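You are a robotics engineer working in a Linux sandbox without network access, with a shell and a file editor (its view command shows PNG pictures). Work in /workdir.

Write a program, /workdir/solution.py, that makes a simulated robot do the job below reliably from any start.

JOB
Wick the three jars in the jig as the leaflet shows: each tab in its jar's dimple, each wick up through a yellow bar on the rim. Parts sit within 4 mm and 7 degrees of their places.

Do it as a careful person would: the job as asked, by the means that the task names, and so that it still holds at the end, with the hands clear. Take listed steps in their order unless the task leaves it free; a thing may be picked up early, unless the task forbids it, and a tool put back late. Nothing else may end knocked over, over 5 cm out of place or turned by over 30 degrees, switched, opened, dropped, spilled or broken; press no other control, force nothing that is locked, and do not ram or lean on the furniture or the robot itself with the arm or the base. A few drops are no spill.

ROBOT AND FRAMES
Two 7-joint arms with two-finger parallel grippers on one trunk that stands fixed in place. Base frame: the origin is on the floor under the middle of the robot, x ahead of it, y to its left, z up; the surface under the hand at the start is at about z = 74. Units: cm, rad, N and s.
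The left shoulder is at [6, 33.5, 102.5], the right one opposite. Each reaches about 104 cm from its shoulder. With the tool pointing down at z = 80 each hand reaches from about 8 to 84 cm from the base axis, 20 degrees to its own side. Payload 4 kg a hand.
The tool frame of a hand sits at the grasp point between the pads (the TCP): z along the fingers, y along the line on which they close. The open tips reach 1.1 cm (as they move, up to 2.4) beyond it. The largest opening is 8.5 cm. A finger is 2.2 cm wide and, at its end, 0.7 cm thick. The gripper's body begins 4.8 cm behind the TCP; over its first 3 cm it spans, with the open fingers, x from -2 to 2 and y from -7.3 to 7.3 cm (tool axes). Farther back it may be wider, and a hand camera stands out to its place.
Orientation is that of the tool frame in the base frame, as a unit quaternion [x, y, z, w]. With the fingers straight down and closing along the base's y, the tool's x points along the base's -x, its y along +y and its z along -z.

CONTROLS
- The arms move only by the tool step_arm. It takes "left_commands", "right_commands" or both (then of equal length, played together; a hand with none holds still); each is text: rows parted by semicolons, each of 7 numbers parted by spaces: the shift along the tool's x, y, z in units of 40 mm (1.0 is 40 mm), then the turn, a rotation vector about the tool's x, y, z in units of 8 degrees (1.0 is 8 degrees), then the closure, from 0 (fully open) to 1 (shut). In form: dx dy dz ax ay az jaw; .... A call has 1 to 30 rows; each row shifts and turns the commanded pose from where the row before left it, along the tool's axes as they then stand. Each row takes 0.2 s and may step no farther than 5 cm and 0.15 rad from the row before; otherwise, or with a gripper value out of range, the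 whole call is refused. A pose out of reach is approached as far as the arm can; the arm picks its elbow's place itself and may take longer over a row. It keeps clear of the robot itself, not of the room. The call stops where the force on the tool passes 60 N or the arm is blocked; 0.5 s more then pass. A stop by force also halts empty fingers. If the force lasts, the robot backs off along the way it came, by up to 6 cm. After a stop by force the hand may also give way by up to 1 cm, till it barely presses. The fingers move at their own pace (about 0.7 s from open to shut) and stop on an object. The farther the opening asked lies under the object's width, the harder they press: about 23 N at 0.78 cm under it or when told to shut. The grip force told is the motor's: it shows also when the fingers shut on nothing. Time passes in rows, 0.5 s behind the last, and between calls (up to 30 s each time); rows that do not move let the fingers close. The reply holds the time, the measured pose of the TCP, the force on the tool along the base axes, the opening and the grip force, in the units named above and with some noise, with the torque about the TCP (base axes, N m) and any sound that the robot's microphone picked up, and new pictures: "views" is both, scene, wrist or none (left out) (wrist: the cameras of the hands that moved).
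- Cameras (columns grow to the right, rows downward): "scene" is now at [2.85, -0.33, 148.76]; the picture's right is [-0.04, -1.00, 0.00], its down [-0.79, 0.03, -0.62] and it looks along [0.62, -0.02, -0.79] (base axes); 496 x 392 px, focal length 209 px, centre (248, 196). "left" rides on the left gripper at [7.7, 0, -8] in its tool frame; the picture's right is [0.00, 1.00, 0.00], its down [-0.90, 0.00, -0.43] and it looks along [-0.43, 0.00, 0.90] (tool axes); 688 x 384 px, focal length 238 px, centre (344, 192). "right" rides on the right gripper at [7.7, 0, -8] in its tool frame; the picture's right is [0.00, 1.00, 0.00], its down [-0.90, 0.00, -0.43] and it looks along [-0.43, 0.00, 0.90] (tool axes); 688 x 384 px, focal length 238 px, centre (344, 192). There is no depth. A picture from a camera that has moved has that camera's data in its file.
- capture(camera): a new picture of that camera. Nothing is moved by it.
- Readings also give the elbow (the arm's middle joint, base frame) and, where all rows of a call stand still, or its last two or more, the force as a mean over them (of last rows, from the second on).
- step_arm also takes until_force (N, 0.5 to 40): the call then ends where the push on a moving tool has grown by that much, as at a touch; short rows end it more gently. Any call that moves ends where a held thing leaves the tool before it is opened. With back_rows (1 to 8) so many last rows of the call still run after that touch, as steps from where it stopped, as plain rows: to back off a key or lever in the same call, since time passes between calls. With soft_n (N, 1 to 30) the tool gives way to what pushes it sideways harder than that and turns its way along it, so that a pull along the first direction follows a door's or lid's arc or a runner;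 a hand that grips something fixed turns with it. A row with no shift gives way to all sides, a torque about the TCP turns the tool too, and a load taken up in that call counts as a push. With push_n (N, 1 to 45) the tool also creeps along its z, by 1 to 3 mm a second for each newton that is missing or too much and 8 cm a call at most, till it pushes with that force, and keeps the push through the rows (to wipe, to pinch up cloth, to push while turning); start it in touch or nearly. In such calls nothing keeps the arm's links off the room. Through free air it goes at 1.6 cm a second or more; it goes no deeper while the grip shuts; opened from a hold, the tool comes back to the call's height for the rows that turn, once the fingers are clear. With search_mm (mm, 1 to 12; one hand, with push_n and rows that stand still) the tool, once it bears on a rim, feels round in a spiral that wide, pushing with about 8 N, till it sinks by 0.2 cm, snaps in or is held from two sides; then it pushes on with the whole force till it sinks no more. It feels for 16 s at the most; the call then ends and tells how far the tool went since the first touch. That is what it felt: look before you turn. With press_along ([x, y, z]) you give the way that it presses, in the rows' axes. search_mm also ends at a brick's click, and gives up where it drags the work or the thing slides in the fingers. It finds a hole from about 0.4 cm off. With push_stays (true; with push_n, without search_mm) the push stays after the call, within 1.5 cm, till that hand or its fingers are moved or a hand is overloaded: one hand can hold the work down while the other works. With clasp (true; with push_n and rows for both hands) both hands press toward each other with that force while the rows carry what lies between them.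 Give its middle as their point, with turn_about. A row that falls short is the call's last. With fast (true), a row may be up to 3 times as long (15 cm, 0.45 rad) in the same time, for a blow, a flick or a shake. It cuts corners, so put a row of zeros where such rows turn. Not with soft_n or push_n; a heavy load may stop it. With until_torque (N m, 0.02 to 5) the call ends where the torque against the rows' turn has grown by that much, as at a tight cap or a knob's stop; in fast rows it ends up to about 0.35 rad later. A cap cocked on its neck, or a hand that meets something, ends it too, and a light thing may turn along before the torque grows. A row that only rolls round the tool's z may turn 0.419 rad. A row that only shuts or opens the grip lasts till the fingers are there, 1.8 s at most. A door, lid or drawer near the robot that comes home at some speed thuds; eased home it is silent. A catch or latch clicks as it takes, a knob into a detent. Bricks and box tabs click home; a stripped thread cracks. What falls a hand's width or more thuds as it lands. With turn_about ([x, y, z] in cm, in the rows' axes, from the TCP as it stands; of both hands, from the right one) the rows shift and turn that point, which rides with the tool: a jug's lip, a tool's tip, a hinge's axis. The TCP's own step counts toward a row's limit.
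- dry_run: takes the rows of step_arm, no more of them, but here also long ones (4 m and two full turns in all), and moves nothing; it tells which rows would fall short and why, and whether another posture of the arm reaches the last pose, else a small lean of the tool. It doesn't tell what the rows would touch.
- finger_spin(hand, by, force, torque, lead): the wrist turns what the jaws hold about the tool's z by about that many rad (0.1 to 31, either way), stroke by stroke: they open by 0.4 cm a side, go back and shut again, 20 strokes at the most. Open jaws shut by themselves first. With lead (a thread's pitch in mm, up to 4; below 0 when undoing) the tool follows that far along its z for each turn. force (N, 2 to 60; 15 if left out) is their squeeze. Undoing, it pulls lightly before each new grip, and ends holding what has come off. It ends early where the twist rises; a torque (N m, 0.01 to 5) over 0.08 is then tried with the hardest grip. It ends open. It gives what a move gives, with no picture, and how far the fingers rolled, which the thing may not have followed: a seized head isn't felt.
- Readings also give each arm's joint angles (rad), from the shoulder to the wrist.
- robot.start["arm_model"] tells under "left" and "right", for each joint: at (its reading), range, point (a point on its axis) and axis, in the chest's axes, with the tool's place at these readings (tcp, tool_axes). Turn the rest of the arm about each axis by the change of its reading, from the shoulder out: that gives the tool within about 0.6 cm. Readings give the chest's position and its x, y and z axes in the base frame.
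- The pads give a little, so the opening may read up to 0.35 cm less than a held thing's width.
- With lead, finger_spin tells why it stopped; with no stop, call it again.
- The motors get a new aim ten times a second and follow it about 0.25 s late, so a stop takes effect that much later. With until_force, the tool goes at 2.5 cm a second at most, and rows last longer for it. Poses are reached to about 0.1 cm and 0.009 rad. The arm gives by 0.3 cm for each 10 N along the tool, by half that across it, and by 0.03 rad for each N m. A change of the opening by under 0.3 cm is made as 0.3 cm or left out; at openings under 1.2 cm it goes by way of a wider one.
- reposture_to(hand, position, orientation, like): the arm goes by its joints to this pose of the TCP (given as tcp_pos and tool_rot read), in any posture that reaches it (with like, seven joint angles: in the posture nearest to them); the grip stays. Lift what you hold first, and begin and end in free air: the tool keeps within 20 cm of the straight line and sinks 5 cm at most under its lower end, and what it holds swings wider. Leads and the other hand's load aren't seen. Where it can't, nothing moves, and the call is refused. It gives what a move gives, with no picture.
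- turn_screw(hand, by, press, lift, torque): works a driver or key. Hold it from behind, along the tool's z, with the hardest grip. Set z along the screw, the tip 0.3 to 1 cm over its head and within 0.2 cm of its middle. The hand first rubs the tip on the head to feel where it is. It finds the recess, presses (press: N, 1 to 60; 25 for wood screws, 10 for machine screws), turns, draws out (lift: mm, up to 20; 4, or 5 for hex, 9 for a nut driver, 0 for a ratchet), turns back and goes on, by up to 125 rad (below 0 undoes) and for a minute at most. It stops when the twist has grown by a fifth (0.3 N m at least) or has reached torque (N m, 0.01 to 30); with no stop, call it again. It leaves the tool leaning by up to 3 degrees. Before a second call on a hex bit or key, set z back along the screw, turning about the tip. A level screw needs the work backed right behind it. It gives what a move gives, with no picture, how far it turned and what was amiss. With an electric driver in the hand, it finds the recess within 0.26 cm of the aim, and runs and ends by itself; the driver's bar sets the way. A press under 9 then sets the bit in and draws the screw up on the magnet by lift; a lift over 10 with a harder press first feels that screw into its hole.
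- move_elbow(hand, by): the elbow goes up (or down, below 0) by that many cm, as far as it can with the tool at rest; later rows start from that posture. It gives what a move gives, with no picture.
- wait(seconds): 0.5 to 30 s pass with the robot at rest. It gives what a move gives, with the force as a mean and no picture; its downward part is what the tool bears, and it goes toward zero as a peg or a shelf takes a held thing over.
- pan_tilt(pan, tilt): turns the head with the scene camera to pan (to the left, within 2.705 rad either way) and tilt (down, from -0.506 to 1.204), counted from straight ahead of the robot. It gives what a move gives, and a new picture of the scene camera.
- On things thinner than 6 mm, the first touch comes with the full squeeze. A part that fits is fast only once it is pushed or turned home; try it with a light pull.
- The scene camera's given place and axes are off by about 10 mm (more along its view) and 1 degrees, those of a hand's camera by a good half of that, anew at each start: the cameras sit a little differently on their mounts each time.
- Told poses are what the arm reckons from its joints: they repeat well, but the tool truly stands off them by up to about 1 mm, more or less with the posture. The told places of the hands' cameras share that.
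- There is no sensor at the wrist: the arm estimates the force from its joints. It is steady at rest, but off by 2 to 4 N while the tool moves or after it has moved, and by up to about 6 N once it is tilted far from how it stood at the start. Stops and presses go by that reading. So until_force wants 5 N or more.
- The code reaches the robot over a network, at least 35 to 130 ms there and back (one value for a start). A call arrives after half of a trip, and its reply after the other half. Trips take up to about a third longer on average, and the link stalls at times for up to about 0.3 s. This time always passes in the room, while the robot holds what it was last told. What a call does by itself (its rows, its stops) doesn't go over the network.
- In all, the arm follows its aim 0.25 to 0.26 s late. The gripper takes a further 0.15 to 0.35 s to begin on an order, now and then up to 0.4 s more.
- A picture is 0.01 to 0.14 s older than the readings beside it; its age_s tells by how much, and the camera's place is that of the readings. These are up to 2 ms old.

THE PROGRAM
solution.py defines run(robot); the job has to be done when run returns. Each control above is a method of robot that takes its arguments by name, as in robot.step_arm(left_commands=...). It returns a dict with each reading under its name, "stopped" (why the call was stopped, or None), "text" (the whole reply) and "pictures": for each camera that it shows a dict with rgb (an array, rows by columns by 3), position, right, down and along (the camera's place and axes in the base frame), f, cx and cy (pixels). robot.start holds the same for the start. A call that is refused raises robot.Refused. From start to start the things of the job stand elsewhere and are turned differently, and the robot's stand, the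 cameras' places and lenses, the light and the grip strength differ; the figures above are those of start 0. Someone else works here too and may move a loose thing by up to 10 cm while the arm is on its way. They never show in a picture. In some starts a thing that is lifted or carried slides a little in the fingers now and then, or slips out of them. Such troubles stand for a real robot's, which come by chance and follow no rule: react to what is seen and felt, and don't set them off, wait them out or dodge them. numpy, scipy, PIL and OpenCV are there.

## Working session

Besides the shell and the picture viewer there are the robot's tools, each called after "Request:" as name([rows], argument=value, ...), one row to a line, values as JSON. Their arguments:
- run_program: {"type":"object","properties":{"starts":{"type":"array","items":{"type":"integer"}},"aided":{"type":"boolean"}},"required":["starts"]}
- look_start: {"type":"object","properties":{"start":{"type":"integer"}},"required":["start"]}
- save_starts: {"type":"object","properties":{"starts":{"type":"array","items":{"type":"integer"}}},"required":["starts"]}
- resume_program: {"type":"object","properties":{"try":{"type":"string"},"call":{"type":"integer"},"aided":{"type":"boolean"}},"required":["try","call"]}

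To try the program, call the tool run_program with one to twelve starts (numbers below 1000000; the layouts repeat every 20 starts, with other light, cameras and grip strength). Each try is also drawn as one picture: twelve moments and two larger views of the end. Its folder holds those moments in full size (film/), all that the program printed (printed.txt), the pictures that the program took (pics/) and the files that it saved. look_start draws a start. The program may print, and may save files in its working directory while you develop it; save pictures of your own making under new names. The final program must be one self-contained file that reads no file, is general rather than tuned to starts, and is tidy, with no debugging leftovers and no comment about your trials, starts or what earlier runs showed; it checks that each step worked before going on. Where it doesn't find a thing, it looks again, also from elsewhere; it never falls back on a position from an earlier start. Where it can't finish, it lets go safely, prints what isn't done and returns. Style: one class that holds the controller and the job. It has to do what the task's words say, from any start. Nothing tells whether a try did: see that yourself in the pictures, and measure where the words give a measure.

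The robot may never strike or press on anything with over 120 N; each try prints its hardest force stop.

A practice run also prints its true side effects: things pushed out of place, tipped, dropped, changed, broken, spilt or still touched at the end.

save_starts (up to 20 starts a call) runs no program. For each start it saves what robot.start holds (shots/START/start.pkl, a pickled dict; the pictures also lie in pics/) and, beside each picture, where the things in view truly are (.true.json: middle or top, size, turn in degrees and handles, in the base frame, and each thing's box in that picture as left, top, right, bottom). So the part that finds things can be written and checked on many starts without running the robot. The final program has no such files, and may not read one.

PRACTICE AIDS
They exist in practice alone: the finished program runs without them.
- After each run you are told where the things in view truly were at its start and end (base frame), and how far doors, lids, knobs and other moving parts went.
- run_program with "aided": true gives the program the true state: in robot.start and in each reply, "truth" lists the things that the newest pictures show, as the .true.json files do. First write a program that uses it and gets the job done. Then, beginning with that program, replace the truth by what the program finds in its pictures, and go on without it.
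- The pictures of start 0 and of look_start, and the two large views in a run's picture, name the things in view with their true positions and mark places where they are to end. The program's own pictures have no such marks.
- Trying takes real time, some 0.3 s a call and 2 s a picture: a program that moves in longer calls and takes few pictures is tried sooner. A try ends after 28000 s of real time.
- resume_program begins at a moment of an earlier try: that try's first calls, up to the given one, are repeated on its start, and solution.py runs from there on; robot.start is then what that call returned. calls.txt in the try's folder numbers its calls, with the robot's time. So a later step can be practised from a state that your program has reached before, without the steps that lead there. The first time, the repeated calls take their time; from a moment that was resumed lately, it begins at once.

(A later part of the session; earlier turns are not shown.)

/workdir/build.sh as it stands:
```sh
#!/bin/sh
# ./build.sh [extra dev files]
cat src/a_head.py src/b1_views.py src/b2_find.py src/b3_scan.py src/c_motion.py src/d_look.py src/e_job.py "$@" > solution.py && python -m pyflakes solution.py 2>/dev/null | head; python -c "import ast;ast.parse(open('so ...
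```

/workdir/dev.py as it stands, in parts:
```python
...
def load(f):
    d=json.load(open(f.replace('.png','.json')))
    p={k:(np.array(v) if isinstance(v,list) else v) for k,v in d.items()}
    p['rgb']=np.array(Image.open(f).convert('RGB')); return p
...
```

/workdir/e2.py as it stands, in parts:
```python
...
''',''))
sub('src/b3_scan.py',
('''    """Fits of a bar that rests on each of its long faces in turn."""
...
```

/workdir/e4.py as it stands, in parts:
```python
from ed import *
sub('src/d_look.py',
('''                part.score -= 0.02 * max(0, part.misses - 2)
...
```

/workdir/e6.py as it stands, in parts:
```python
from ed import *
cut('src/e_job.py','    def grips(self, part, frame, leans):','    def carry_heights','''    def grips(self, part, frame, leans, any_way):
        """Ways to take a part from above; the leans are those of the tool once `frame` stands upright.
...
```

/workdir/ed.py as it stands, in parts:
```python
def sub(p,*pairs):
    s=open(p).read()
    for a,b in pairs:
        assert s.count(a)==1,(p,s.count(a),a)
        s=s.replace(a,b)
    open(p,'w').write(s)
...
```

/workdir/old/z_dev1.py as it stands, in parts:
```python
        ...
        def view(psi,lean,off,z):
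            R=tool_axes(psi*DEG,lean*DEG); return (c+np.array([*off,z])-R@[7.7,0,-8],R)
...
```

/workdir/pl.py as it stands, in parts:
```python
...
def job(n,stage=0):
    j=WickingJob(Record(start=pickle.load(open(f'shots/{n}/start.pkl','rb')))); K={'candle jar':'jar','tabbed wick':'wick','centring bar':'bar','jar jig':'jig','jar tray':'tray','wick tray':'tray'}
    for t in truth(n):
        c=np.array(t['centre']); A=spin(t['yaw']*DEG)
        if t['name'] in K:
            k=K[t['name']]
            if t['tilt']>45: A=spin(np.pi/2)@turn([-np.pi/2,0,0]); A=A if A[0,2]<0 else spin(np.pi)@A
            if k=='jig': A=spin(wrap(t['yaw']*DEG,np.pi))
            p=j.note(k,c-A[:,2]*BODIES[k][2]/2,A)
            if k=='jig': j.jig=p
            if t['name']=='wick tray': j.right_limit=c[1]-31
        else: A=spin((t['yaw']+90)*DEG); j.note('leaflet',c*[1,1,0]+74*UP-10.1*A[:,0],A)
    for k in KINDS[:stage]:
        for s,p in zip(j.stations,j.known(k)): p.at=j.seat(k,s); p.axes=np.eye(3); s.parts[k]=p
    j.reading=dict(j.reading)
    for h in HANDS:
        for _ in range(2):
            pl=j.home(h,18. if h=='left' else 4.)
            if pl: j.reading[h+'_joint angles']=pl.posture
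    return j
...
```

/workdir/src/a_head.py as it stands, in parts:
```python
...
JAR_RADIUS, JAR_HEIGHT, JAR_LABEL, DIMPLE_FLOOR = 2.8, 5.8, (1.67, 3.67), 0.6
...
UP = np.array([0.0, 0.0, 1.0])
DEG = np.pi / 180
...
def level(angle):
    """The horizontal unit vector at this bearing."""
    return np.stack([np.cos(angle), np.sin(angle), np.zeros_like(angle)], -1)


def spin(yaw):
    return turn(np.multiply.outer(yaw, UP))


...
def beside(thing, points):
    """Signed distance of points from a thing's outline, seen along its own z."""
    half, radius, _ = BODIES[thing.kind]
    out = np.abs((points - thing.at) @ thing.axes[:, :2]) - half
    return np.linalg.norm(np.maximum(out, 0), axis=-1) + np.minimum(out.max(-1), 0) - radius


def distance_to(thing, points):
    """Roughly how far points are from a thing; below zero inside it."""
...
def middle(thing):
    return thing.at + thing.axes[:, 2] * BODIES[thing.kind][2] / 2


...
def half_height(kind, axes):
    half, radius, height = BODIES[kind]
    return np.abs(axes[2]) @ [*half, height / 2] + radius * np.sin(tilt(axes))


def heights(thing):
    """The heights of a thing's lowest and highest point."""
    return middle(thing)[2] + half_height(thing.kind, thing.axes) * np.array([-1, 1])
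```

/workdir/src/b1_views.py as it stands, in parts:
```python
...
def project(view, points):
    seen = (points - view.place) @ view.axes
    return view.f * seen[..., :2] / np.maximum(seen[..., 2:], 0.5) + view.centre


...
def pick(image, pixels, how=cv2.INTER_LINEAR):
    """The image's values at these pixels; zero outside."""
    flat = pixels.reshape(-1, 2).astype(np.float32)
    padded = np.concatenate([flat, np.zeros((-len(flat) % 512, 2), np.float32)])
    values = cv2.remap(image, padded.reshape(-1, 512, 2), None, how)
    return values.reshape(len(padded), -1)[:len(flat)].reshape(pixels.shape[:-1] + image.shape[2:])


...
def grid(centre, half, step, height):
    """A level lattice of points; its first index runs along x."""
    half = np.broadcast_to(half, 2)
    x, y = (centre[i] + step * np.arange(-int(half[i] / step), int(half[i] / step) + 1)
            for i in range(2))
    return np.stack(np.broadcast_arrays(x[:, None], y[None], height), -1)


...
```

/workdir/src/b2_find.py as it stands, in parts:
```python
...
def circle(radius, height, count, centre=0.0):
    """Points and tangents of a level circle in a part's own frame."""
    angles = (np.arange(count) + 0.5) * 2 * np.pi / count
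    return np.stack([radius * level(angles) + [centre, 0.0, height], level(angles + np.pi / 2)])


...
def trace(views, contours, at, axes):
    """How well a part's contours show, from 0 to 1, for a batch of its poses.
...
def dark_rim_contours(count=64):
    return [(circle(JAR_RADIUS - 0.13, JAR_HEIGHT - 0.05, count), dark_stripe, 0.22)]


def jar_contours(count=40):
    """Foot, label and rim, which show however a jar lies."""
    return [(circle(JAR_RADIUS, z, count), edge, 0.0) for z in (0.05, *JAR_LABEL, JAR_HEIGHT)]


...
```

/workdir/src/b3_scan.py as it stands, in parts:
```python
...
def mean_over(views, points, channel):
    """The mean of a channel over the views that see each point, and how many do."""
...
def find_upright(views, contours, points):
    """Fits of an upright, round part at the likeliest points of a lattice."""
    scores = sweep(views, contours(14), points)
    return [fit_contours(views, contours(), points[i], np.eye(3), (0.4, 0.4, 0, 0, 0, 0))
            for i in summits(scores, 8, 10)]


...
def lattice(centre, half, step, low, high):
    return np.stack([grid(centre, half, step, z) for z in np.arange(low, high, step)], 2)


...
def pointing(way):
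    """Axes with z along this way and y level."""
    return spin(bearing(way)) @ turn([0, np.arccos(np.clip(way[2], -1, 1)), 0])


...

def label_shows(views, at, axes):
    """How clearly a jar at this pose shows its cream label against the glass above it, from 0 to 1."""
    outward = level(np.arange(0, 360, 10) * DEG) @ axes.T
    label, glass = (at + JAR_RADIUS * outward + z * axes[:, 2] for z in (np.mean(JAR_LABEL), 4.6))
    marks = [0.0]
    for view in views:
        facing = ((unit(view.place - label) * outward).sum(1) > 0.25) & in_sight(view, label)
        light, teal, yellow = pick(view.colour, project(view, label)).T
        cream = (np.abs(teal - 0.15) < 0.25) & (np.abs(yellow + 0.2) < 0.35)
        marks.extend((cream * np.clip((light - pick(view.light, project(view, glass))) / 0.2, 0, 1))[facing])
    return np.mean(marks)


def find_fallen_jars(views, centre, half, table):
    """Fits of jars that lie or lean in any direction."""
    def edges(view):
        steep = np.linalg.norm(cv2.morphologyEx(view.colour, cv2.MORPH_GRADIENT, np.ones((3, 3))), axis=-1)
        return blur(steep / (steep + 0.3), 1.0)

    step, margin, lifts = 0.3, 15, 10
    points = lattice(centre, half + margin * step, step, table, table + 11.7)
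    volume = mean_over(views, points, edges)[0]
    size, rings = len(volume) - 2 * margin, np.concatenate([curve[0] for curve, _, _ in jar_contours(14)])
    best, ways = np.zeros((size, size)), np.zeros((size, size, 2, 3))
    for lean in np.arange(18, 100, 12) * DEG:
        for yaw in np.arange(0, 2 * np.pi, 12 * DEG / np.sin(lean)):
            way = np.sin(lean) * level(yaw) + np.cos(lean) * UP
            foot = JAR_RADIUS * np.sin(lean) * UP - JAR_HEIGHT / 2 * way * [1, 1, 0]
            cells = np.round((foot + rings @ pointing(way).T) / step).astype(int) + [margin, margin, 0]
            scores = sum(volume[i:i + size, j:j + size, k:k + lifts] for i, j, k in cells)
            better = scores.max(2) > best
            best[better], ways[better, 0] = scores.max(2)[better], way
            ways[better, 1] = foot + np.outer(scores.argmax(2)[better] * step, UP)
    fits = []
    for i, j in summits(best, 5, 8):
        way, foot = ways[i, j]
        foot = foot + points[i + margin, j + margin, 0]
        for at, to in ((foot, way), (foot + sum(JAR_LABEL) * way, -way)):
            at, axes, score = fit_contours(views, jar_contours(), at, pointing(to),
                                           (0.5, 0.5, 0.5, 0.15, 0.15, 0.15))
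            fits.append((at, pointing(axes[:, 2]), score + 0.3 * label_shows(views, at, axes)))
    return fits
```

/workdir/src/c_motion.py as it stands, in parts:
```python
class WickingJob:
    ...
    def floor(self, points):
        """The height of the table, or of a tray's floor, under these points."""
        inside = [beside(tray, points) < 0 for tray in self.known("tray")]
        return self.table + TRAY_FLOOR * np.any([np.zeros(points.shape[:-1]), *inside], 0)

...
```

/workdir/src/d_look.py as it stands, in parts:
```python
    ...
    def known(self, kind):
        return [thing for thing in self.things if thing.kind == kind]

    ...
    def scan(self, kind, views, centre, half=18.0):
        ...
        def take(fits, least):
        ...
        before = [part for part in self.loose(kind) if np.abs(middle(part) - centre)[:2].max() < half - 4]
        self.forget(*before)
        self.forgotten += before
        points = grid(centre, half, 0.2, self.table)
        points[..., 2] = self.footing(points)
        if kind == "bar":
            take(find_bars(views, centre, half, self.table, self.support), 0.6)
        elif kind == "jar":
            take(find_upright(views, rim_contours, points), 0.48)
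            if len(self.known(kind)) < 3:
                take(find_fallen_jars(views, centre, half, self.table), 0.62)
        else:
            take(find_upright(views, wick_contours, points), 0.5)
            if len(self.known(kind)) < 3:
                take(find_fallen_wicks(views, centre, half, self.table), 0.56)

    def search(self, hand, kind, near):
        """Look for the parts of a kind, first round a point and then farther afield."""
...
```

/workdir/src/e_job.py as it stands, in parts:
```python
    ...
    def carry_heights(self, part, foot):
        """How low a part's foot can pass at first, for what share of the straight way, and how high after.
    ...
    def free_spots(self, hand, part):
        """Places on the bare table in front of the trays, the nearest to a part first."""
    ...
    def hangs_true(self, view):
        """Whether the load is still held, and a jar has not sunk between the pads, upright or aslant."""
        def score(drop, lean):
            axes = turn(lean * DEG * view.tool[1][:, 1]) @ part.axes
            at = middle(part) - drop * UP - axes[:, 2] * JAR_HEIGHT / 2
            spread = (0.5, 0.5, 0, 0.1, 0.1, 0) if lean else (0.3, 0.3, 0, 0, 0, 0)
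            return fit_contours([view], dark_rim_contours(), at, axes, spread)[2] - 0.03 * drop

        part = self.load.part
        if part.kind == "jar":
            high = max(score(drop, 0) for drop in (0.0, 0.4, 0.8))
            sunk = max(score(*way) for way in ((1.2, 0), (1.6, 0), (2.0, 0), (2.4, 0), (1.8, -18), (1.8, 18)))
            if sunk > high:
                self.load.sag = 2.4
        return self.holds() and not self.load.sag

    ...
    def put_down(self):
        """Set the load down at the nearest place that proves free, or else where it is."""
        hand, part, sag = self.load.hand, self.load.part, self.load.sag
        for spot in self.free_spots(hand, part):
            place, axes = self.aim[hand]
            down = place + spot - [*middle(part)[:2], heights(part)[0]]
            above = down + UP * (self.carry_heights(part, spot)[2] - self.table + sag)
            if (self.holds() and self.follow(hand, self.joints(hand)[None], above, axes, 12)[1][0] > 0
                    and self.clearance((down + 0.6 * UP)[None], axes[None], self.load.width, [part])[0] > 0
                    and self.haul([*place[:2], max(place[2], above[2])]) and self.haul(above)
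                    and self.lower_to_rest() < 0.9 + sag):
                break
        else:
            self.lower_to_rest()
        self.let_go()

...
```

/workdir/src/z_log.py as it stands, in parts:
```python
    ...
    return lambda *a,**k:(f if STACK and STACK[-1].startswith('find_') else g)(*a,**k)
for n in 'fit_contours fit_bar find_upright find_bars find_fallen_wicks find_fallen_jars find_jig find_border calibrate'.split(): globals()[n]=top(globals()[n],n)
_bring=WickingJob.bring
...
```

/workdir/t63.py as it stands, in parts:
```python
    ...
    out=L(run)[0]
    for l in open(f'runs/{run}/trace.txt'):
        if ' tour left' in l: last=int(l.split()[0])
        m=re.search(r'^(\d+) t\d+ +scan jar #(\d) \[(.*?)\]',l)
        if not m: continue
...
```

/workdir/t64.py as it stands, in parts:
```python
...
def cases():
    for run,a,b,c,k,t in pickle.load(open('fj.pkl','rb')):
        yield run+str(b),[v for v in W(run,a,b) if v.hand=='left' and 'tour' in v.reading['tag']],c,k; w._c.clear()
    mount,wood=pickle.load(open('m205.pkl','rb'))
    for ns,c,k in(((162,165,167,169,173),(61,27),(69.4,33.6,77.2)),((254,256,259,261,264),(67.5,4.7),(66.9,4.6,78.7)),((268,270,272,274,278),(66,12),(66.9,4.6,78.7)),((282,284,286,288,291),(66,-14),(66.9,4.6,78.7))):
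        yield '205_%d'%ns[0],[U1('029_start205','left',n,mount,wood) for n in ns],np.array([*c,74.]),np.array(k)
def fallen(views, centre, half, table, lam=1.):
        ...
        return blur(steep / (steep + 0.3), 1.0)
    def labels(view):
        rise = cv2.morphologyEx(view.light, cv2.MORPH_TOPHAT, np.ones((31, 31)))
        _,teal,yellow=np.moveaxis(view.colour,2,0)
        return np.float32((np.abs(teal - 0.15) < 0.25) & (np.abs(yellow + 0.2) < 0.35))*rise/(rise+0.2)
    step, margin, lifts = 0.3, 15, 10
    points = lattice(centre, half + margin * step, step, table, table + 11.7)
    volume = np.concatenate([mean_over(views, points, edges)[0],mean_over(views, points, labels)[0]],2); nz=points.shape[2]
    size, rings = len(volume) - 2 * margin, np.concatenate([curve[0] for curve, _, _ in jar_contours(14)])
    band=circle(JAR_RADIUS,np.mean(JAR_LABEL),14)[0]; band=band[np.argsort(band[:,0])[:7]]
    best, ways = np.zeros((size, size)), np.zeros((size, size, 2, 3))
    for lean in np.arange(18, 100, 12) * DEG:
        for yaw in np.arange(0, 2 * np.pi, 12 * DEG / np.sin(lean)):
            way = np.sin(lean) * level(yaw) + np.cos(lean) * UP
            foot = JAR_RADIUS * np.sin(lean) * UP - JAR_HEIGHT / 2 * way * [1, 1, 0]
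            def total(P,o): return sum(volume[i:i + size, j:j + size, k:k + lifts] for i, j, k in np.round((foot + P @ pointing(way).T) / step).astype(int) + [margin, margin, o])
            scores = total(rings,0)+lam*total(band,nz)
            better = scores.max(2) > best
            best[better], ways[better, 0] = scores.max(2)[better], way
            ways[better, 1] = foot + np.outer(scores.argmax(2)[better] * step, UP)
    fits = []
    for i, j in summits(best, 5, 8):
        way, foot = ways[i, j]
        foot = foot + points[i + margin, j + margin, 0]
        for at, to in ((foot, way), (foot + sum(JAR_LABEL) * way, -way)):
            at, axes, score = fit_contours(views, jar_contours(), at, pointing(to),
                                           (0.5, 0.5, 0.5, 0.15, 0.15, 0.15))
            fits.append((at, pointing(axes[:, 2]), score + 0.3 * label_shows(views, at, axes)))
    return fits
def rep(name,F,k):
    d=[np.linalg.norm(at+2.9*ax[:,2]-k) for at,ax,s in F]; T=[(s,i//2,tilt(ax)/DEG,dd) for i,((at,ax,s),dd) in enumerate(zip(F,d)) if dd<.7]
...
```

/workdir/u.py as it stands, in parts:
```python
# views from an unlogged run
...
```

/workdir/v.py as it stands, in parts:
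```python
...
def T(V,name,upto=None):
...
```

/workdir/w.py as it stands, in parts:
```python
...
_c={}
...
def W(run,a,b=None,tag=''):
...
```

```bash
cd /workdir; sed -i 's/for lean in np.arange(18, 100, 12) \* DEG:/for lean in np.arange(18, 130, 12) * DEG:/; s/foot = JAR_RADIUS \* np.sin(lean) \* UP - JAR_HEIGHT \/ 2 \* way \* \[1, 1, 0\]/foot = (JAR_RADIUS * np.sin(lean) + JAR_HEIGHT \/ 2 * abs(way[2])) * UP - JAR_HEIGHT \/ 2 * way/; s/score + 0.3 \* label_shows(views, at, axes)/score + 0.5 * label_shows(views, at, axes)-0.18/' t64.py; (time python3 t64.py 1.5 > o1.txt &  python3 t64.py 2.2 > o2.txt; wait); paste -d'\n' o1.txt o2.txt | uniq
```

```text
009_start5112
   1.5 true ['0.82 #1 t89 d0.2', '0.75 #1 t91 d0.5'] false lying 0.34 t92 d7.9 [62.7  6.5 79.2]
   2.2 true ['0.82 #1 t89 d0.2', '0.75 #1 t91 d0.5'] false lying 0.39 t90 d20.6 [47.7  6.  76.8]
009_start5124
   1.5 true ['0.81 #2 t89 d0.2', '0.73 #2 t92 d0.5'] false lying 0.52 t89 d2.9 [67.1  9.5 77.1]
   2.2 true ['0.81 #2 t89 d0.2', '0.73 #2 t92 d0.5'] false lying 0.52 t89 d2.9 [67.1  9.5 77.1]
015_start117124
   1.5 true ['0.63 #1 t90 d0.1', '0.59 #1 t92 d0.3'] false lying 0.54 t76 d29.6 [69.8 19.7 77.4]
   2.2 true ['0.63 #1 t90 d0.1', '0.59 #1 t92 d0.3'] false lying 0.52 t112 d13.6 [51.1 -8.  77.7]
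015_start117224
   1.5 true ['0.73 #3 t90 d0.0', '0.63 #3 t90 d0.5'] false lying 0.47 t81 d13.7 [49.9 -8.6 77.3]
   2.2 true ['0.73 #1 t90 d0.0', '0.63 #1 t90 d0.5'] false lying 0.47 t81 d13.7 [49.9 -8.6 77.3]
015_start117236
   1.5 true ['0.74 #1 t90 d0.0', '0.66 #1 t89 d0.5'] false lying 0.41 t79 d11.4 [49.9 -6.2 77.4]
   2.2 true ['0.74 #1 t90 d0.0', '0.66 #1 t89 d0.5'] false lying 0.41 t79 d11.4 [49.9 -6.2 77.4]
020_start117123
   1.5 true ['0.76 #1 t89 d0.1', '0.68 #1 t90 d0.5'] false lying 0.34 t68 d24.6 [81.7 12.4 80. ]
   2.2 true ['0.76 #1 t89 d0.1', '0.68 #1 t90 d0.5'] false lying 0.34 t68 d24.6 [81.7 12.4 80. ]
026_start144151
   1.5 true ['0.90 #0 t19 d0.4'] false lying 0.37 t111 d20.1 [77.3 10.1 78.5]
   2.2 true ['0.90 #0 t19 d0.4'] false lying 0.37 t111 d20.1 [77.3 10.1 78.5]
205_162
   1.5 true ['0.88 #0 t90 d0.3', '0.78 #0 t91 d0.4'] false lying 0.53 t126 d29.3 [53.8  9.  80.7]
   2.2 true ['0.88 #0 t90 d0.3', '0.78 #0 t91 d0.4'] false lying 0.50 t118 d24.3 [67.   9.4 77.8]
205_254
   1.5 true ['0.68 #2 t110 d0.3', '0.55 #2 t68 d0.5'] false lying 0.42 t89 d4.3 [62.6  5.  78.6]
   2.2 true ['0.68 #2 t110 d0.3', '0.55 #2 t68 d0.5'] false lying 0.50 t77 d24.7 [ 85.5 -11.6  79.5]
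205_268
   1.5 true ['0.73 #3 t105 d0.2', '0.64 #3 t77 d0.2'] false lying 0.71 t77 d17.2 [49.8  2.9 77.3]
   2.2 true ['0.73 #3 t105 d0.2', '0.64 #3 t77 d0.2'] false lying 0.71 t77 d17.2 [49.8  2.9 77.3]
205_282
   1.5 true [] false lying 0.68 t89 d4.7 [62.6  4.  77.1]
   2.2 true [] false lying 0.68 t89 d4.7 [62.6  4.  77.1]
real	2m9.454s
user	2m7.939s
sys	0m0.617s
```

```bash
cd /workdir; python3 - <<'E'
import pickle,numpy as np,glob
D=sum((pickle.load(open(f,'rb')) for f in glob.glob('j[0-9].pkl')),[])
U=[d for d in D if d['tag']=='U']
for d in sorted([d for d in U if d['ok']],key=lambda d:d['s']+d['dark'])[:10]: print('T',d['run'],d['n'],*(f"{k} {d[k]:.2f}" for k in('s','dark','off','floor')))
for d in sorted([d for d in U if not d['ok']],key=lambda d:-d['s']-d['dark'])[:8]: print('F',d['run'],d['n'],*(f"{k} {d[k]:.2f}" for k in('s','dark','off','d')))
import re
S=[]
for f in sorted(glob.glob('runs/02*/trace.txt')):
    for l in open(f):
        if '=find_upright' in l:
            s=[float(x) for x in re.findall(r'> (\d\.\d\d)\)',l)]; S.append((f[5:-10],s)); break
print(len(S))
S=[]
for f in sorted(glob.glob('runs/02*/trace.txt')):
    L=open(f).read().split('\n')
    i=next(i for i,l in enumerate(L) if 'scan jar' in l); l=next(l for l in L[i:] if '=find_upright' in l)
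    S.append((sorted(float(x) for x in re.findall(r'> (\d\.\d\d)\)',l))[::-1],f[5:-10]))
print(sorted((s[2],r) for s,r in S)[:6]); print(sorted((s[3],r) for s,r in S)[-4:])
E
```

```text
T 014_start101 72 s 0.54 dark 0.10 off 4.17 floor 74.00
T 015_start101 97 s 0.54 dark 0.10 off 3.01 floor 74.00
T 015_start100 157 s 0.52 dark 0.17 off 0.12 floor 74.00
T 015_start101 58 s 0.64 dark 0.06 off 2.52 floor 74.40
T 011_start15 99 s 0.55 dark 0.19 off 0.53 floor 74.00
T 011_start12 123 s 0.57 dark 0.17 off 1.12 floor 74.00
T 015_start101 33 s 0.66 dark 0.09 off 2.98 floor 74.40
T 015_start108 159 s 0.59 dark 0.17 off 0.07 floor 74.00
T 014_start101 33 s 0.67 dark 0.10 off 5.29 floor 74.40
T 015_start100 123 s 0.55 dark 0.22 off 7.95 floor 75.20
F 011_start12 123 s 0.48 dark 0.09 off 15.69 d 2.52
F 015_start102 123 s 0.42 dark 0.13 off 10.26 d 4.45
F 009_start7 1113 s 0.44 dark 0.11 off 18.27 d 2.54
F 009_start7 197 s 0.50 dark 0.05 off 17.39 d 23.23
F 009_start7 87 s 0.51 dark 0.04 off 17.60 d 23.58
F 009_start7 618 s 0.50 dark 0.04 off 17.46 d 23.38
F 009_start7 453 s 0.50 dark 0.04 off 17.30 d 23.37
F 009_start7 142 s 0.51 dark 0.04 off 17.65 d 23.42
42
[(0.54, '028_start155'), (0.55, '025_start137'), (0.57, '024_start131'), (0.62, '020_start109'), (0.63, '021_start109'), (0.64, '020_start111')]
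[(0.44, '020_start111'), (0.44, '022_start111'), (0.44, '023_start121'), (0.48, '025_start137')]
```

```bash
cd /workdir; cp -r src old/src_ctx7a; cat ed.py | head -20; cat > e1.py <<'E'
from ed import *
sub('src/b3_scan.py',
('''def label_shows(views, at, axes):
''','''def find_upright_jars(views, points):
    """Fits of upright jars; they alone show a dark rim."""
    return [(at, axes, score + trace(views, dark_rim_contours(), at[None], axes)[0])
            for at, axes, score in find_upright(views, rim_contours, points)]


def is_cream(colour):
    return (np.abs(colour[..., 1] - 0.15) < 0.25) & (np.abs(colour[..., 2] + 0.2) < 0.35)


def label_shows(views, at, axes):
'''),
('''        light, teal, yellow = pick(view.colour, project(view, label)).T
        cream = (np.abs(teal - 0.15) < 0.25) & (np.abs(yellow + 0.2) < 0.35)
        marks.extend((cream * np.clip((light - pick(view.light, project(view, glass))) / 0.2, 0, 1))[facing])
''','''        colour = pick(view.colour, project(view, label))
        lighter = np.clip((colour[:, 0] - pick(view.light, project(view, glass))) / 0.2, 0, 1)
        marks.extend((is_cream(colour) * lighter)[facing])
'''),
('''    step, margin, lifts = 0.3, 15, 10
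    points = lattice(centre, half + margin * step, step, table, table + 11.7)
    volume = mean_over(views, points, edges)[0]
    size, rings = len(volume) - 2 * margin, np.concatenate([curve[0] for curve, _, _ in jar_contours(14)])
    best, ways = np.zeros((size, size)), np.zeros((size, size, 2, 3))
    for lean in np.arange(18, 100, 12) * DEG:
        for yaw in np.arange(0, 2 * np.pi, 12 * DEG / np.sin(lean)):
            way = np.sin(lean) * level(yaw) + np.cos(lean) * UP
            foot = JAR_RADIUS * np.sin(lean) * UP - JAR_HEIGHT / 2 * way * [1, 1, 0]
            cells = np.round((foot + rings @ pointing(way).T) / step).astype(int) + [margin, margin, 0]
            scores = sum(volume[i:i + size, j:j + size, k:k + lifts] for i, j, k in cells)
''','''    def labels(view):
        rise = cv2.morphologyEx(view.light, cv2.MORPH_TOPHAT, np.ones((31, 31)))
        return 2 * is_cream(view.colour).astype(np.float32) * rise / (rise + 0.2)

    step, margin, lifts = 0.3, 15, 10
    points = lattice(centre, half + margin * step, step, table, table + 11.7)
    rings = np.concatenate([curve[0] for curve, _, _ in jar_contours(14)])
    band = circle(JAR_RADIUS, np.mean(JAR_LABEL), 16)[0, 4:12]
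    cues = [(rings, mean_over(views, points, edges)[0]), (band, mean_over(views, points, labels)[0])]
    size = len(points) - 2 * margin
    best, ways = np.zeros((size, size)), np.zeros((size, size, 2, 3))
    for lean in np.arange(18, 130, 12) * DEG:
        for yaw in np.arange(0, 2 * np.pi, 12 * DEG / np.sin(lean)):
            way = np.sin(lean) * level(yaw) + np.cos(lean) * UP
            foot = half_height("jar", pointing(way)) * UP - JAR_HEIGHT / 2 * way
            scores = sum(volume[margin + i:, margin + j:, k:k + lifts][:size, :size] for marks, volume in cues
                         for i, j, k in np.round((foot + marks @ pointing(way).T) / step).astype(int))
'''),
('score + 0.3 * label_shows(views, at, axes)))','score + 0.5 * label_shows(views, at, axes)))'))
sub('src/d_look.py',
('''            take(find_upright(views, rim_contours, points), 0.48)
            if len(self.known(kind)) < 3:
                take(find_fallen_jars(views, centre, half, self.table), 0.62)
''','''            upright = find_upright_jars(views, points)
            take(upright, 0.62)
            if len(self.known(kind)) < 3:
                fallen = find_fallen_jars(views, centre, half, self.table)
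                take([fit for fit in fallen if abs(fit[1][2, 2]) < 0.5], 0.84)
                take(upright, 0.57)
                take(fallen, 0.78)
'''))
sub('src/e_job.py',
('''        """Whether the load is still held, and a jar has not sunk between the pads, upright or aslant."""''',
 '''        """Whether the load is still held, and a jar hangs upright and has not sunk between the pads."""'''),
('''            if sunk > high:
''','''            if high < max(sunk, 0.16):
'''),
('''        """Set the load down at the nearest place that proves free, or else where it is."""
        hand, part, sag = self.load.hand, self.load.part, self.load.sag
        for spot in self.free_spots(hand, part):
            place, axes = self.aim[hand]
            down = place + spot - [*middle(part)[:2], heights(part)[0]]
            above = down + UP * (self.carry_heights(part, spot)[2] - self.table + sag)
''','''        """Set the load down at the nearest place that proves free, or else where it is."""
        hand, part, sag = self.load.hand, self.load.part, self.load.sag
        below = np.array([*middle(part)[:2], self.floor(middle(part))])
        free = part.kind == "jar" and all(distance_to(thing, below + 0.5 * UP) > JAR_RADIUS + 0.4
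                                          for thing in self.things if thing is not part)
        for spot in [below] * free + self.free_spots(hand, part):
            place, axes = self.aim[hand]
            down = place + spot - [*middle(part)[:2], heights(part)[0]]
            rise = self.carry_heights(part, spot)[2] - self.table + sag
            above = place if spot is below else down + rise * UP
'''))
E
python3 e1.py; sed -n '/^def half_height/,/^$/p' src/*.py; sed -n '/    def move/,/    def set_gap/p' src/c_motion.py | head -70; sed -i "s/find_upright find_bars/find_upright_jars find_upright find_bars/" src/z_log.py
```

```text
def sub(p,*pairs):
    s=open(p).read()
    for a,b in pairs:
        assert s.count(a)==1,(p,s.count(a),a)
        s=s.replace(a,b)
    open(p,'w').write(s)
def cut(p,start,end,new):
    s=open(p).read(); i=s.index(start); j=s.index(end,i) if end else len(s)
    open(p,'w').write(s[:i]+new+s[j:])
def half_height(kind, axes):
    half, radius, height = BODIES[kind]
    return np.abs(axes[2]) @ [*half, height / 2] + radius * np.sin(tilt(axes))

    def move(self, hand, place, axes=None, step=4.0, **options):
        """Go straight to a pose; tells why the move was stopped, if it was."""
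        start, start_axes = self.aim[hand]
        place, axes = np.array(place, float), start_axes if axes is None else axes
        swing = rotvec(start_axes.T @ axes)
        if np.linalg.norm([*(place - start), *(10 * swing)]) < 0.01:
            return None
        count = int(max(np.linalg.norm(place - start) / step, np.linalg.norm(swing) / 0.14)) + 1
        rows = [((start_axes @ turn(swing * k / count)).T @ (place - start) / count, swing / count)
                for k in range(count)]
        stopped = None
        while rows and not stopped:
            stopped, rows = self.send(hand, rows[:30], **options), rows[30:]
        reached, reached_axes = self.pose(hand)
        if not stopped and (np.linalg.norm(reached - place) > 0.6
                            or np.linalg.norm(rotvec(reached_axes.T @ axes)) > 2.5 * DEG):
            stopped = "the arm fell short"
        self.aim[hand] = (reached, reached_axes) if stopped else (place, axes)
        return stopped

    def set_gap(self, hand, gap):
```

```bash
cd /workdir; cat > t65.py <<'E'
from t64 import *
import sys
if sys.argv[1]=='a':
  for name,V,c,k in cases():
    t=time.time(); F=[(a,b,s-.18) for a,b,s in find_fallen_jars(V,c,18,74.)]; rep(name+' %.0fs'%(time.time()-t),F,k)
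else:
  for run in('028_start155','025_start137','024_start131','020_start109','024_start124','023_start121','023_start123'):
    L_=open(f'runs/{run}/trace.txt').read().split('\n'); i=next(i for i,l in enumerate(L_) if 'scan jar' in l); m=re.search(r'^(\d+) t\d+ +scan jar #(\d) \[(.*?)\]',L_[i]) if (re:=__import__('re')) else 0
    n=int(m[1]); c=np.array([float(x) for x in m[3].split()]); V=[v for v in W(run,1,n) if v.hand=='left'][:int(m[2])]
    trays=[Record(kind='tray',at=np.array([*t['centre'][:2],74.]),axes=spin(t['yaw']*DEG)) for k in('jar tray','wick tray') for t in T(V,k)]
    P=grid(c,18,.2,74.); P[...,2]=74+.4*np.any([beside(t,P)<0 for t in trays],0)
    print(run,sorted([round(float(f[2]),2) for f in find_upright_jars(V,P)])[::-1][:5],flush=True); w._c.clear()
E
(python3 t65.py a > o1.txt 2>&1 & python3 t65.py b > o2.txt 2>&1; wait); cat o1.txt o2.txt; ./build.sh src/z_log.py; awk 'length>110' src/[a-e]*.py; python3 - <<'E'
import glob
F=sorted(glob.glob('runs/029_start205/pics/*.png'))[3:]
for k,f in enumerate(F):
    n=int(f.split('/')[-1][:3])
    if n in(151,153,162,227,241,243,247): print(n,n-k-3,end='; ')
E
```

```text
   009_start5112 12s true ['0.82 #1 t90 d0.1', '0.74 #1 t90 d0.4'] false lying 0.39 t90 d20.6 [47.7  6.  76.8]
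   009_start5124 14s true ['0.81 #2 t90 d0.1', '0.73 #2 t92 d0.4'] false lying 0.53 t89 d2.8 [67.1  9.7 77.4]
   015_start117124 12s true ['0.63 #1 t90 d0.1', '0.59 #1 t92 d0.3'] false lying 0.52 t112 d13.6 [51.1 -8.  77.7]
   015_start117224 12s true ['0.73 #1 t90 d0.0', '0.63 #1 t90 d0.5'] false lying 0.47 t81 d13.7 [49.9 -8.6 77.3]
   015_start117236 13s true ['0.74 #1 t90 d0.0', '0.66 #1 t89 d0.5'] false lying 0.41 t79 d11.4 [49.9 -6.2 77.4]
   020_start117123 12s true ['0.76 #1 t89 d0.2', '0.66 #1 t90 d0.6'] false lying 0.50 t66 d30.5 [80.3  2.7 80.5]
   026_start144151 11s true ['0.90 #0 t19 d0.4'] false lying 0.37 t115 d20.2 [77.5 10.3 78.5]
   205_162 12s true ['0.88 #0 t90 d0.3', '0.78 #0 t91 d0.4'] false lying 0.53 t101 d31.1 [50.6  9.  80.1]
   205_254 12s true ['0.68 #2 t110 d0.3', '0.55 #2 t68 d0.5'] false lying 0.41 t79 d4.5 [62.7  3.1 79.1]
   205_268 12s true ['0.73 #3 t105 d0.2', '0.64 #3 t77 d0.2'] false lying 0.71 t77 d17.2 [49.8  2.9 77.3]
   205_282 12s true ['0.37 #4 t139 d0.4'] false lying 0.68 t89 d4.7 [62.6  4.  77.1]
028_start155 [0.88, 0.84, 0.83, 0.41, 0.41]
025_start137 [1.01, 0.99, 0.7, 0.57, 0.48]
024_start131 [0.95, 0.83, 0.82, 0.42, 0.42]
020_start109 [0.77, 0.76, 0.71, 0.46, 0.46]
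024_start124 [0.81, 0.78, 0.75, 0.46, 0.44]
023_start121 [1.11, 1.08, 1.03, 0.5, 0.48]
023_start123 [1.14, 1.04, 1.0, 0.45, 0.44]
1844 solution.py
151 101; 153 102; 162 110; 227 150; 241 163; 243 164; 247 167; 
```

```bash
cd /workdir; sed -n 186,225p runs/029_start205/calls.txt | awk '{printf "%s:%s:%s ", $1,$2,substr($4,1,4)}'
```

```text
186:308.1:step 187:309.0:step 188:310.1:step 189:311.0:step 190:312.1:step 191:313.0:step 192:314.1:step 193:315.0:step 194:315.9:step 195:316.8:step 196:317.6:step 197:319.5:step 198:320.2:step 199:321.0:step 200:322.7:step 201:323.4:step 202:324.2:step 203:325.9:step 204:327.1:step 205:328.5:step 206:329.7:step 207:331.0:step 208:332.0:step 209:333.4:step 210:334.6:step 211:335.4:step 212:337.5:repo 213:338.4:step 214:340.5:repo 215:341.4:step 216:343.7:repo 217:344.7:step 218:345.5:step 219:346.9:repo 220:347.9:step 221:350.1:repo 222:351.0:step 223:355.4:repo 224:356.3:step 225:361.1:repo 
```

Request:
resume_program(try="029_start205", call=136, aided=true)

```text
start 205: the program ran to its end; ended at 1035 s after 417 calls; force stops 0; side effects: none; picture: runs/030_start205/film.png
truly, at the start (base frame, cm): jar jig middle [59.0, 4.3, 75.3], turned -177.0 degrees; candle jar middle [52.0, 31.8, 76.9], turned 149.0 degrees; tabbed wick middle [73.3, -20.0, 78.7], turned -90.0 degrees; centring bar middle [62.1, -17.5, 75.1], turned 153.0 degrees; candle jar middle [64.8, 29.8, 77.3], turned 77.0 degrees; tabbed wick middle [73.3, -27.0, 78.7], turned -90.0 degrees; centring bar middle [63.8, -27.0, 75.1], turned 3.0 degrees; candle jar middle [74.1, 30.1, 77.3], turned -89.0 degrees; tabbed wick middle [73.3, -34.0, 78.7], turned -90.0 degrees; centring bar middle [53.9, -27.3, 74.7], turned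 -132.0 degrees; wick tray middle [67.8, -27.0, 74.6], turned -90.0 degrees
truly, at the end (base frame, cm): jar jig middle [59.0, 4.3, 75.3], turned -177.0 degrees; candle jar middle [50.6, 4.0, 78.1], turned 92.0 degrees; tabbed wick middle [50.6, 4.0, 80.1], turned -41.0 degrees; centring bar middle [50.6, 4.1, 81.3], turned 93.0 degrees; candle jar middle [59.0, 4.4, 78.1], turned 50.0 degrees; tabbed wick middle [67.3, 4.7, 80.1], turned -79.0 degrees; centring bar middle [67.2, 4.7, 81.3], turned 93.0 degrees; candle jar middle [67.4, 4.7, 78.1], turned -99.0 degrees; tabbed wick middle [59.0, 4.3, 80.1], turned -57.0 degrees; centring bar middle [59.0, 4.4, 81.3], turned -87.0 degrees; wick tray middle [67.8, -27.0, 74.6], turned -90.0 degrees; jar tray middle [69.1, 30.5, 74.6], turned -89.0 degrees
89 t455 shifting left jar[68.47 30.83 77.09]t90y71 plan(w5.6 A-109 l5 B45 l5 to[49 32 74]
124 t555 righting left jar[51.08 33.93 76.80]t90y-134 plan(w5.6 A-134 l-45 B-177 l45 to[37 32 74]
246 t765 STOP step_arm stopped in row 6 (hand): the held thing left the tool; the
268 t811 =wick_is_seated slot-1 False
```

```bash
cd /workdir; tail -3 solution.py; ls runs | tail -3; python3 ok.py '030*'
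```

```text
    robot=Rec(robot)
    try: _run(robot)
    finally: pickle.dump((robot.log,JOB[0].mount,JOB[0].wood),open('log2.pkl','wb'))
029_start208
029_start209
030_start205
030_start205 jar xy0.17 z0.0 t0 | wick xy0.19 z0.0 t0 | bar xy0.29 z0.0 t0 y0 | 
```

Request:
resume_program(try="029_start205", call=213, aided=true)

```text
start 205: the program ran to its end; ended at 779 s after 219 calls; force stops 0; side effects: none; picture: runs/031_start205/film.png
truly, at the start (base frame, cm): jar jig middle [59.0, 4.3, 75.3], turned -177.0 degrees; candle jar middle [52.0, 31.8, 76.9], turned 149.0 degrees; tabbed wick middle [73.3, -20.0, 78.7], turned -90.0 degrees; centring bar middle [62.1, -17.5, 75.1], turned 153.0 degrees; candle jar middle [64.8, 29.8, 77.3], turned 77.0 degrees; tabbed wick middle [73.3, -27.0, 78.7], turned -90.0 degrees; centring bar middle [63.8, -27.0, 75.1], turned 3.0 degrees; candle jar middle [74.1, 30.1, 77.3], turned -89.0 degrees; tabbed wick middle [73.3, -34.0, 78.7], turned -90.0 degrees; centring bar middle [53.9, -27.3, 74.7], turned -132.0 degrees; wick tray middle [67.8, -27.0, 74.6], turned -90.0 degrees
truly, at the end (base frame, cm): jar jig middle [59.0, 4.3, 75.3], turned -177.0 degrees; candle jar middle [50.5, 3.9, 78.1], turned 92.0 degrees; tabbed wick middle [50.5, 3.9, 80.1], turned -58.0 degrees; centring bar middle [62.1, -17.5, 75.1], turned 153.0 degrees; candle jar middle [59.0, 4.4, 78.1], turned 50.0 degrees; tabbed wick middle [59.0, 4.3, 80.1], turned -58.0 degrees; centring bar middle [59.0, 4.4, 81.3], turned 93.0 degrees; candle jar middle [66.9, 4.6, 78.7], turned 41.0 degrees; tabbed wick middle [73.3, -34.0, 78.7], turned -90.0 degrees; centring bar middle [50.5, 4.0, 81.3], turned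 -86.0 degrees; wick tray middle [67.8, -27.0, 74.6], turned -90.0 degrees; jar tray middle [69.1, 30.5, 74.6], turned -89.0 degrees
Not done: the jar at the far pocket.
Not done: the wick at the far pocket.
Not done: the bar at the far pocket.
```

```bash
cd /workdir; grep -n "scan jar\|note jar\|plan_\|tackle\|find_fallen_jars\|jar_is_seated" runs/031_start205/trace.txt | cut -c1-200 | head -60
```

```text
52:32 t411  scan jar #6 [64.75 27.88 74.00]
54:32 t411   =find_fallen_jars ([58.40 7.26 81.42] <t111.3y-97.9> 0.68) ([52.35 7.31 78.90] <t65.7y79.6> 0.52) ([59.09 12.23 79.37] <t67.1y-98.6> 0.50) ([62.20 10.50 82.38] <t160.6y115.7> 0.49) ([53.1
63:44 t454   scan jar #5 [64.75 27.88 74.00]
65:44 t454    =find_fallen_jars ([54.64 7.27 81.63] <t112.3y-76.1> 0.73) ([58.34 7.28 81.44] <t112.1y-97.9> 0.64) ([57.04 7.77 79.33] <t55.9y100.9> 0.52) ([59.07 12.23 79.37] <t65.9y-99.6> 0.52) ([64.
73:56 t493   scan jar #5 [66.00 36.00 74.00]
75:56 t493    =find_fallen_jars ([65.66 22.19 76.71] <t90.1y108.0> 0.44) ([76.87 40.36 74.82] <t18.9y-131.8> 0.41) ([75.69 39.06 79.90] <t160.5y-132.6> 0.41) ([61.93 39.04 79.92] <t163.4y-50.4> 0.41) 
83:68 t534   scan jar #5 [66.00 12.00 74.00]
85:68 t534    =note jar jar[59.02 4.38 75.20]t0y0
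86:68 t534    =note jar jar[50.57 3.94 75.20]t0y0
87:68 t534    =find_fallen_jars ([59.57 5.05 80.94] <t163.2y40.3> 0.93) ([64.30 4.18 79.34] <t105.1y-169.5> 0.91) ([47.96 0.84 76.71] <t76.4y49.7> 0.89) ([69.44 5.24 78.02] <t76.7y-167.7> 0.82) ([58.3
88:68 t534    =note jar jar[64.30 4.18 79.34]t105y-169
98:75 t559 tackle jar slot-1
105:82 t570  =jar_is_seated slot-1 True
106:82 t570 =tackle True
107:82 t570 tackle jar slot0
114:89 t581  =jar_is_seated slot0 True
115:89 t581 =tackle True
116:89 t581 tackle jar slot1
117:89 t581  =plan_righting left jar[64.30 4.18 79.34]t105y-169 None
118:89 t581  =plan_shifting left jar[64.30 4.18 79.34]t105y-169 None
119:89 t581  =plan_nudging left jar[64.30 4.18 79.34]t105y-169 None
120:89 t581 =tackle False
129:96 t594  =jar_is_seated slot0 True
131:96 t594  =jar_is_seated slot-1 True
133:96 t594 tackle jar slot1
134:96 t594  =plan_righting left jar[64.30 4.18 79.34]t105y-169 None
135:96 t594  =plan_shifting left jar[64.30 4.18 79.34]t105y-169 None
136:96 t594  =plan_nudging left jar[64.30 4.18 79.34]t105y-169 None
137:96 t594 =tackle False
147:104 t614  =jar_is_seated slot0 True
149:104 t614  =jar_is_seated slot-1 True
151:104 t614 tackle wick slot-1
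152:104 t614  =plan_seating right wick[73.36 -19.97 74.40]t0y0 slot-1 plan(w0.3 A-30 l25 B3 l25 to[50.50 3.90 75.80] c0.0/0.7)
184:130 t652 =tackle True
185:130 t652 tackle wick slot0
186:130 t652  =plan_seating right wick[73.37 -26.97 74.40]t0y0 slot0 plan(w0.3 A-30 l25 B3 l25 to[58.91 4.26 75.80] c0.0/0.7)
218:156 t690 =tackle True
219:156 t690 tackle bar slot-1
220:156 t690  =plan_seating right bar[61.95 -17.29 75.90]t180y-29 slot-1 None
221:156 t690  =plan_seating right bar[53.96 -27.38 74.00]t0y48 slot-1 plan(w1.6 A-132 l25 B-87 l25 to[50.61 3.92 80.50] c5.8/6.7)
275:184 t730 =tackle True
276:184 t730 tackle bar slot0
277:184 t730  =plan_seating right bar[61.95 -17.29 75.90]t180y-29 slot0 None
278:184 t730  =plan_seating right bar[63.92 -27.09 74.40]t0y2 slot0 plan(w7.4 A-88 l25 B3 l25 to[58.98 4.32 80.50] c0.4/1.3)
332:211 t766 =tackle True
```

```bash
cd /workdir; cat pl.py; sed -n '/    def clearance/,/    def park/p' src/c_motion.py | head -150
```

```text
# offline planner harness: job(n) = WickingJob with the true layout of start n
import pickle,json,glob,time,numpy as np
exec(''.join(open(f'src/{f}.py').read() for f in 'a_head b1_views b2_find b3_scan c_motion d_look e_job'.split()))
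def truth(n):
    out=[]
    for f in glob.glob(f'shots/{n}/**/*.true.json',recursive=True):
        d=json.load(open(f)); d=d if isinstance(d,list) else [v for v in d.values() if isinstance(v,list)][0]
        for t in d:
            c=t.get('centre') or t.get('middle')
            if all(t['name']!=u['name'] or np.linalg.norm(np.subtract(c,u['centre']))>.5 for u in out): out.append(dict(t,centre=c))
    return out
def job(n,stage=0):
    j=WickingJob(Record(start=pickle.load(open(f'shots/{n}/start.pkl','rb')))); K={'candle jar':'jar','tabbed wick':'wick','centring bar':'bar','jar jig':'jig','jar tray':'tray','wick tray':'tray'}
    for t in truth(n):
        c=np.array(t['centre']); A=spin(t['yaw']*DEG)
        if t['name'] in K:
            k=K[t['name']]
            if t['tilt']>45: A=spin(np.pi/2)@turn([-np.pi/2,0,0]); A=A if A[0,2]<0 else spin(np.pi)@A
            if k=='jig': A=spin(wrap(t['yaw']*DEG,np.pi))
            p=j.note(k,c-A[:,2]*BODIES[k][2]/2,A)
            if k=='jig': j.jig=p
            if t['name']=='wick tray': j.right_limit=c[1]-31
        else: A=spin((t['yaw']+90)*DEG); j.note('leaflet',c*[1,1,0]+74*UP-10.1*A[:,0],A)
    for k in KINDS[:stage]:
        for s,p in zip(j.stations,j.known(k)): p.at=j.seat(k,s); p.axes=np.eye(3); s.parts[k]=p
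    j.reading=dict(j.reading)
    for h in HANDS:
        for _ in range(2):
            pl=j.home(h,18. if h=='left' else 4.)
            if pl: j.reading[h+'_joint angles']=pl.posture
    return j
def desc(x):
    if x is None: return None
    g=x.grip; b=x.poses[-1][1]; return f'w{g.width} A{bearing(np.cross(UP,g.axes[:,1]))/DEG:.0f} l{np.arctan2(g.axes[2,0],-g.axes[2,2])/DEG:.0f} B{bearing(np.cross(UP,b[:,1]))/DEG:.0f} l{np.arctan2(b[2,0],-b[2,2])/DEG:.0f} to{np.round(x.foot[:2])} c{x.cost:.1f}/{x.total:.1f}'
    def clearance(self, place, axes, gap, ignore=()):
        """The least distance of the hand, at each of these poses, from the room and the known things."""
        shape = hand_hull(gap)
        hull = place[:, None] + shape @ axes.transpose(0, 2, 1)
        above = (hull[..., 2] - self.floor(hull)) * np.where(shape[:, 2] > -2, 4.0, 0.5)
        least = np.minimum(above, hull[..., 1] - self.right_limit - 1).min(1)
        for thing in self.things:
            if not any(thing is other for other in ignore):
                least = np.minimum(least, distance_to(thing, hull).min(1))
        return least

    def choose(self, hand, plans):
        """The best of these plans, with the posture to begin it in; None if the arm can follow none.

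        A plan has a list of poses, joined by straight moves, and a cost of its own.
        """
        plans, best = sorted(plans, key=lambda plan: plan.cost), None
        for first in range(0, len(plans), 150):
            if best and best.total < plans[first].cost + 2.5:
                break
            for plan in self.rehearse(hand, plans[first:first + 150]):
                if best is None or plan.total < best.total:
                    best = plan
        return best

    def rehearse(self, hand, plans):
        """The plans that the arm can follow, once for each posture, with their whole cost."""
        legs = [(np.array([plan.poses[i][0] for plan in plans]),
                 np.array([plan.poses[i][1] for plan in plans])) for i in range(len(plans[0].poses))]
        index, first, least = self.postures(hand, *legs[0])
        q, travel = first, 0.3 * np.linalg.norm(first - self.joints(hand), axis=1)
        for before, (place, axes) in zip(legs, legs[1:]):
            index, first, least, q, travel = (a[least > 0] for a in (index, first, least, q, travel))
            if not len(index):
                return []
            length = np.linalg.norm(place - before[0], axis=1).max()
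            swing = np.linalg.norm(rotvec(axes @ before[1].transpose(0, 2, 1)), axis=1).max()
            q, ease, moved = self.follow(hand, q, place[index], axes[index],
                                         int(max(length / 4, swing / 0.2)) + 1)
            least, travel = np.minimum(least, ease), travel + moved
        return [Record(**vars(plans[index[i]]), posture=first[i],
                       total=plans[index[i]].cost + 6 * (1 - least[i]) ** 2 + 0.4 * travel[i])
                for i in np.flatnonzero(least > 0)]

    # ------------------------------------------------------------------ motion

    def send(self, hand, rows, **options):
        """Play rows of (shift, turn) in the tool's axes, with the opening last asked for."""
        jaw = float(np.clip(1 - self.gap[hand] / FULL_GAP, 0, 1))
        text = "; ".join(" ".join(f"{v:.5f}" for v in (*shift / 4, *swing / (8 * DEG), jaw))
                         for shift, swing in rows)
        self.reading = self.robot.step_arm(**{hand + "_commands": text}, **options)
        return self.reading["stopped"]

    def move(self, hand, place, axes=None, step=4.0, **options):
        """Go straight to a pose; tells why the move was stopped, if it was."""
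        start, start_axes = self.aim[hand]
        place, axes = np.array(place, float), start_axes if axes is None else axes
        swing = rotvec(start_axes.T @ axes)
        if np.linalg.norm([*(place - start), *(10 * swing)]) < 0.01:
            return None
        count = int(max(np.linalg.norm(place - start) / step, np.linalg.norm(swing) / 0.14)) + 1
        rows = [((start_axes @ turn(swing * k / count)).T @ (place - start) / count, swing / count)
                for k in range(count)]
        stopped = None
        while rows and not stopped:
            stopped, rows = self.send(hand, rows[:30], **options), rows[30:]
        reached, reached_axes = self.pose(hand)
        if not stopped and (np.linalg.norm(reached - place) > 0.6
                            or np.linalg.norm(rotvec(reached_axes.T @ axes)) > 2.5 * DEG):
            stopped = "the arm fell short"
        self.aim[hand] = (reached, reached_axes) if stopped else (place, axes)
        return stopped

    def set_gap(self, hand, gap):
        """Open or shut the fingers; gives the opening that they then have."""
        self.gap[hand] = gap
        self.send(hand, [(np.zeros(3), np.zeros(3))])
        return self.reading[hand + "_finger_gap"]

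    def rise(self, hand):
        """Go straight up until the fingers are above everything on the table."""
        place = self.aim[hand][0]
        if place[2] < self.table + TRAVEL_HEIGHT - 0.5:
            self.move(hand, [*place[:2], self.table + TRAVEL_HEIGHT], step=3.0)

    def home(self, hand, out=0.0):
        axes = tool_axes(0.0, 5 * DEG)
        plans = [Record(poses=[(np.array([42 - less / 2, SIDE[hand] * (28 + out - less), self.table + 27]),
                                axes)], cost=less) for less in (0, 4, 8, 12)]
        return self.choose(hand, plans)

    def swing_is_clear(self, hand, posture):
        """Whether the arm can go by its joints to a posture without coming near anything."""
        q = np.linspace(self.joints(hand), posture, 12)
        place, axes, _, _ = self.forward(hand, q)
        ease = self.ease(hand, q)
        return ease.min() >= min(ease[0], 0) - 0.1 and self.clearance(place, axes, FULL_GAP)[1:].min() > 1

    def travel(self, hand, plan):
        """Bring the empty hand to a plan's first pose, if need be by way of a pose high and near."""
        self.rise(hand)
        self.parked.discard(hand)
        for stop in ([] if self.swing_is_clear(hand, plan.posture) else [self.home(hand)]) + [plan]:
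            if stop is None:
                continue
            place, axes = stop.poses[0]
            try:
                self.reading = self.robot.reposture_to(
                    hand=hand, position=[float(v) for v in place], like=[float(v) for v in stop.posture],
                    orientation=[float(v) for v in Rotation.from_matrix(axes).as_quat()])
            except self.robot.Refused:
                return False
            arrived = not self.reading["stopped"] and np.linalg.norm(self.pose(hand)[0] - place) < 0.6
            self.aim[hand] = (place, axes) if arrived else self.pose(hand)
            if not arrived:
                return False
        return True

    def park(self, hand):
```

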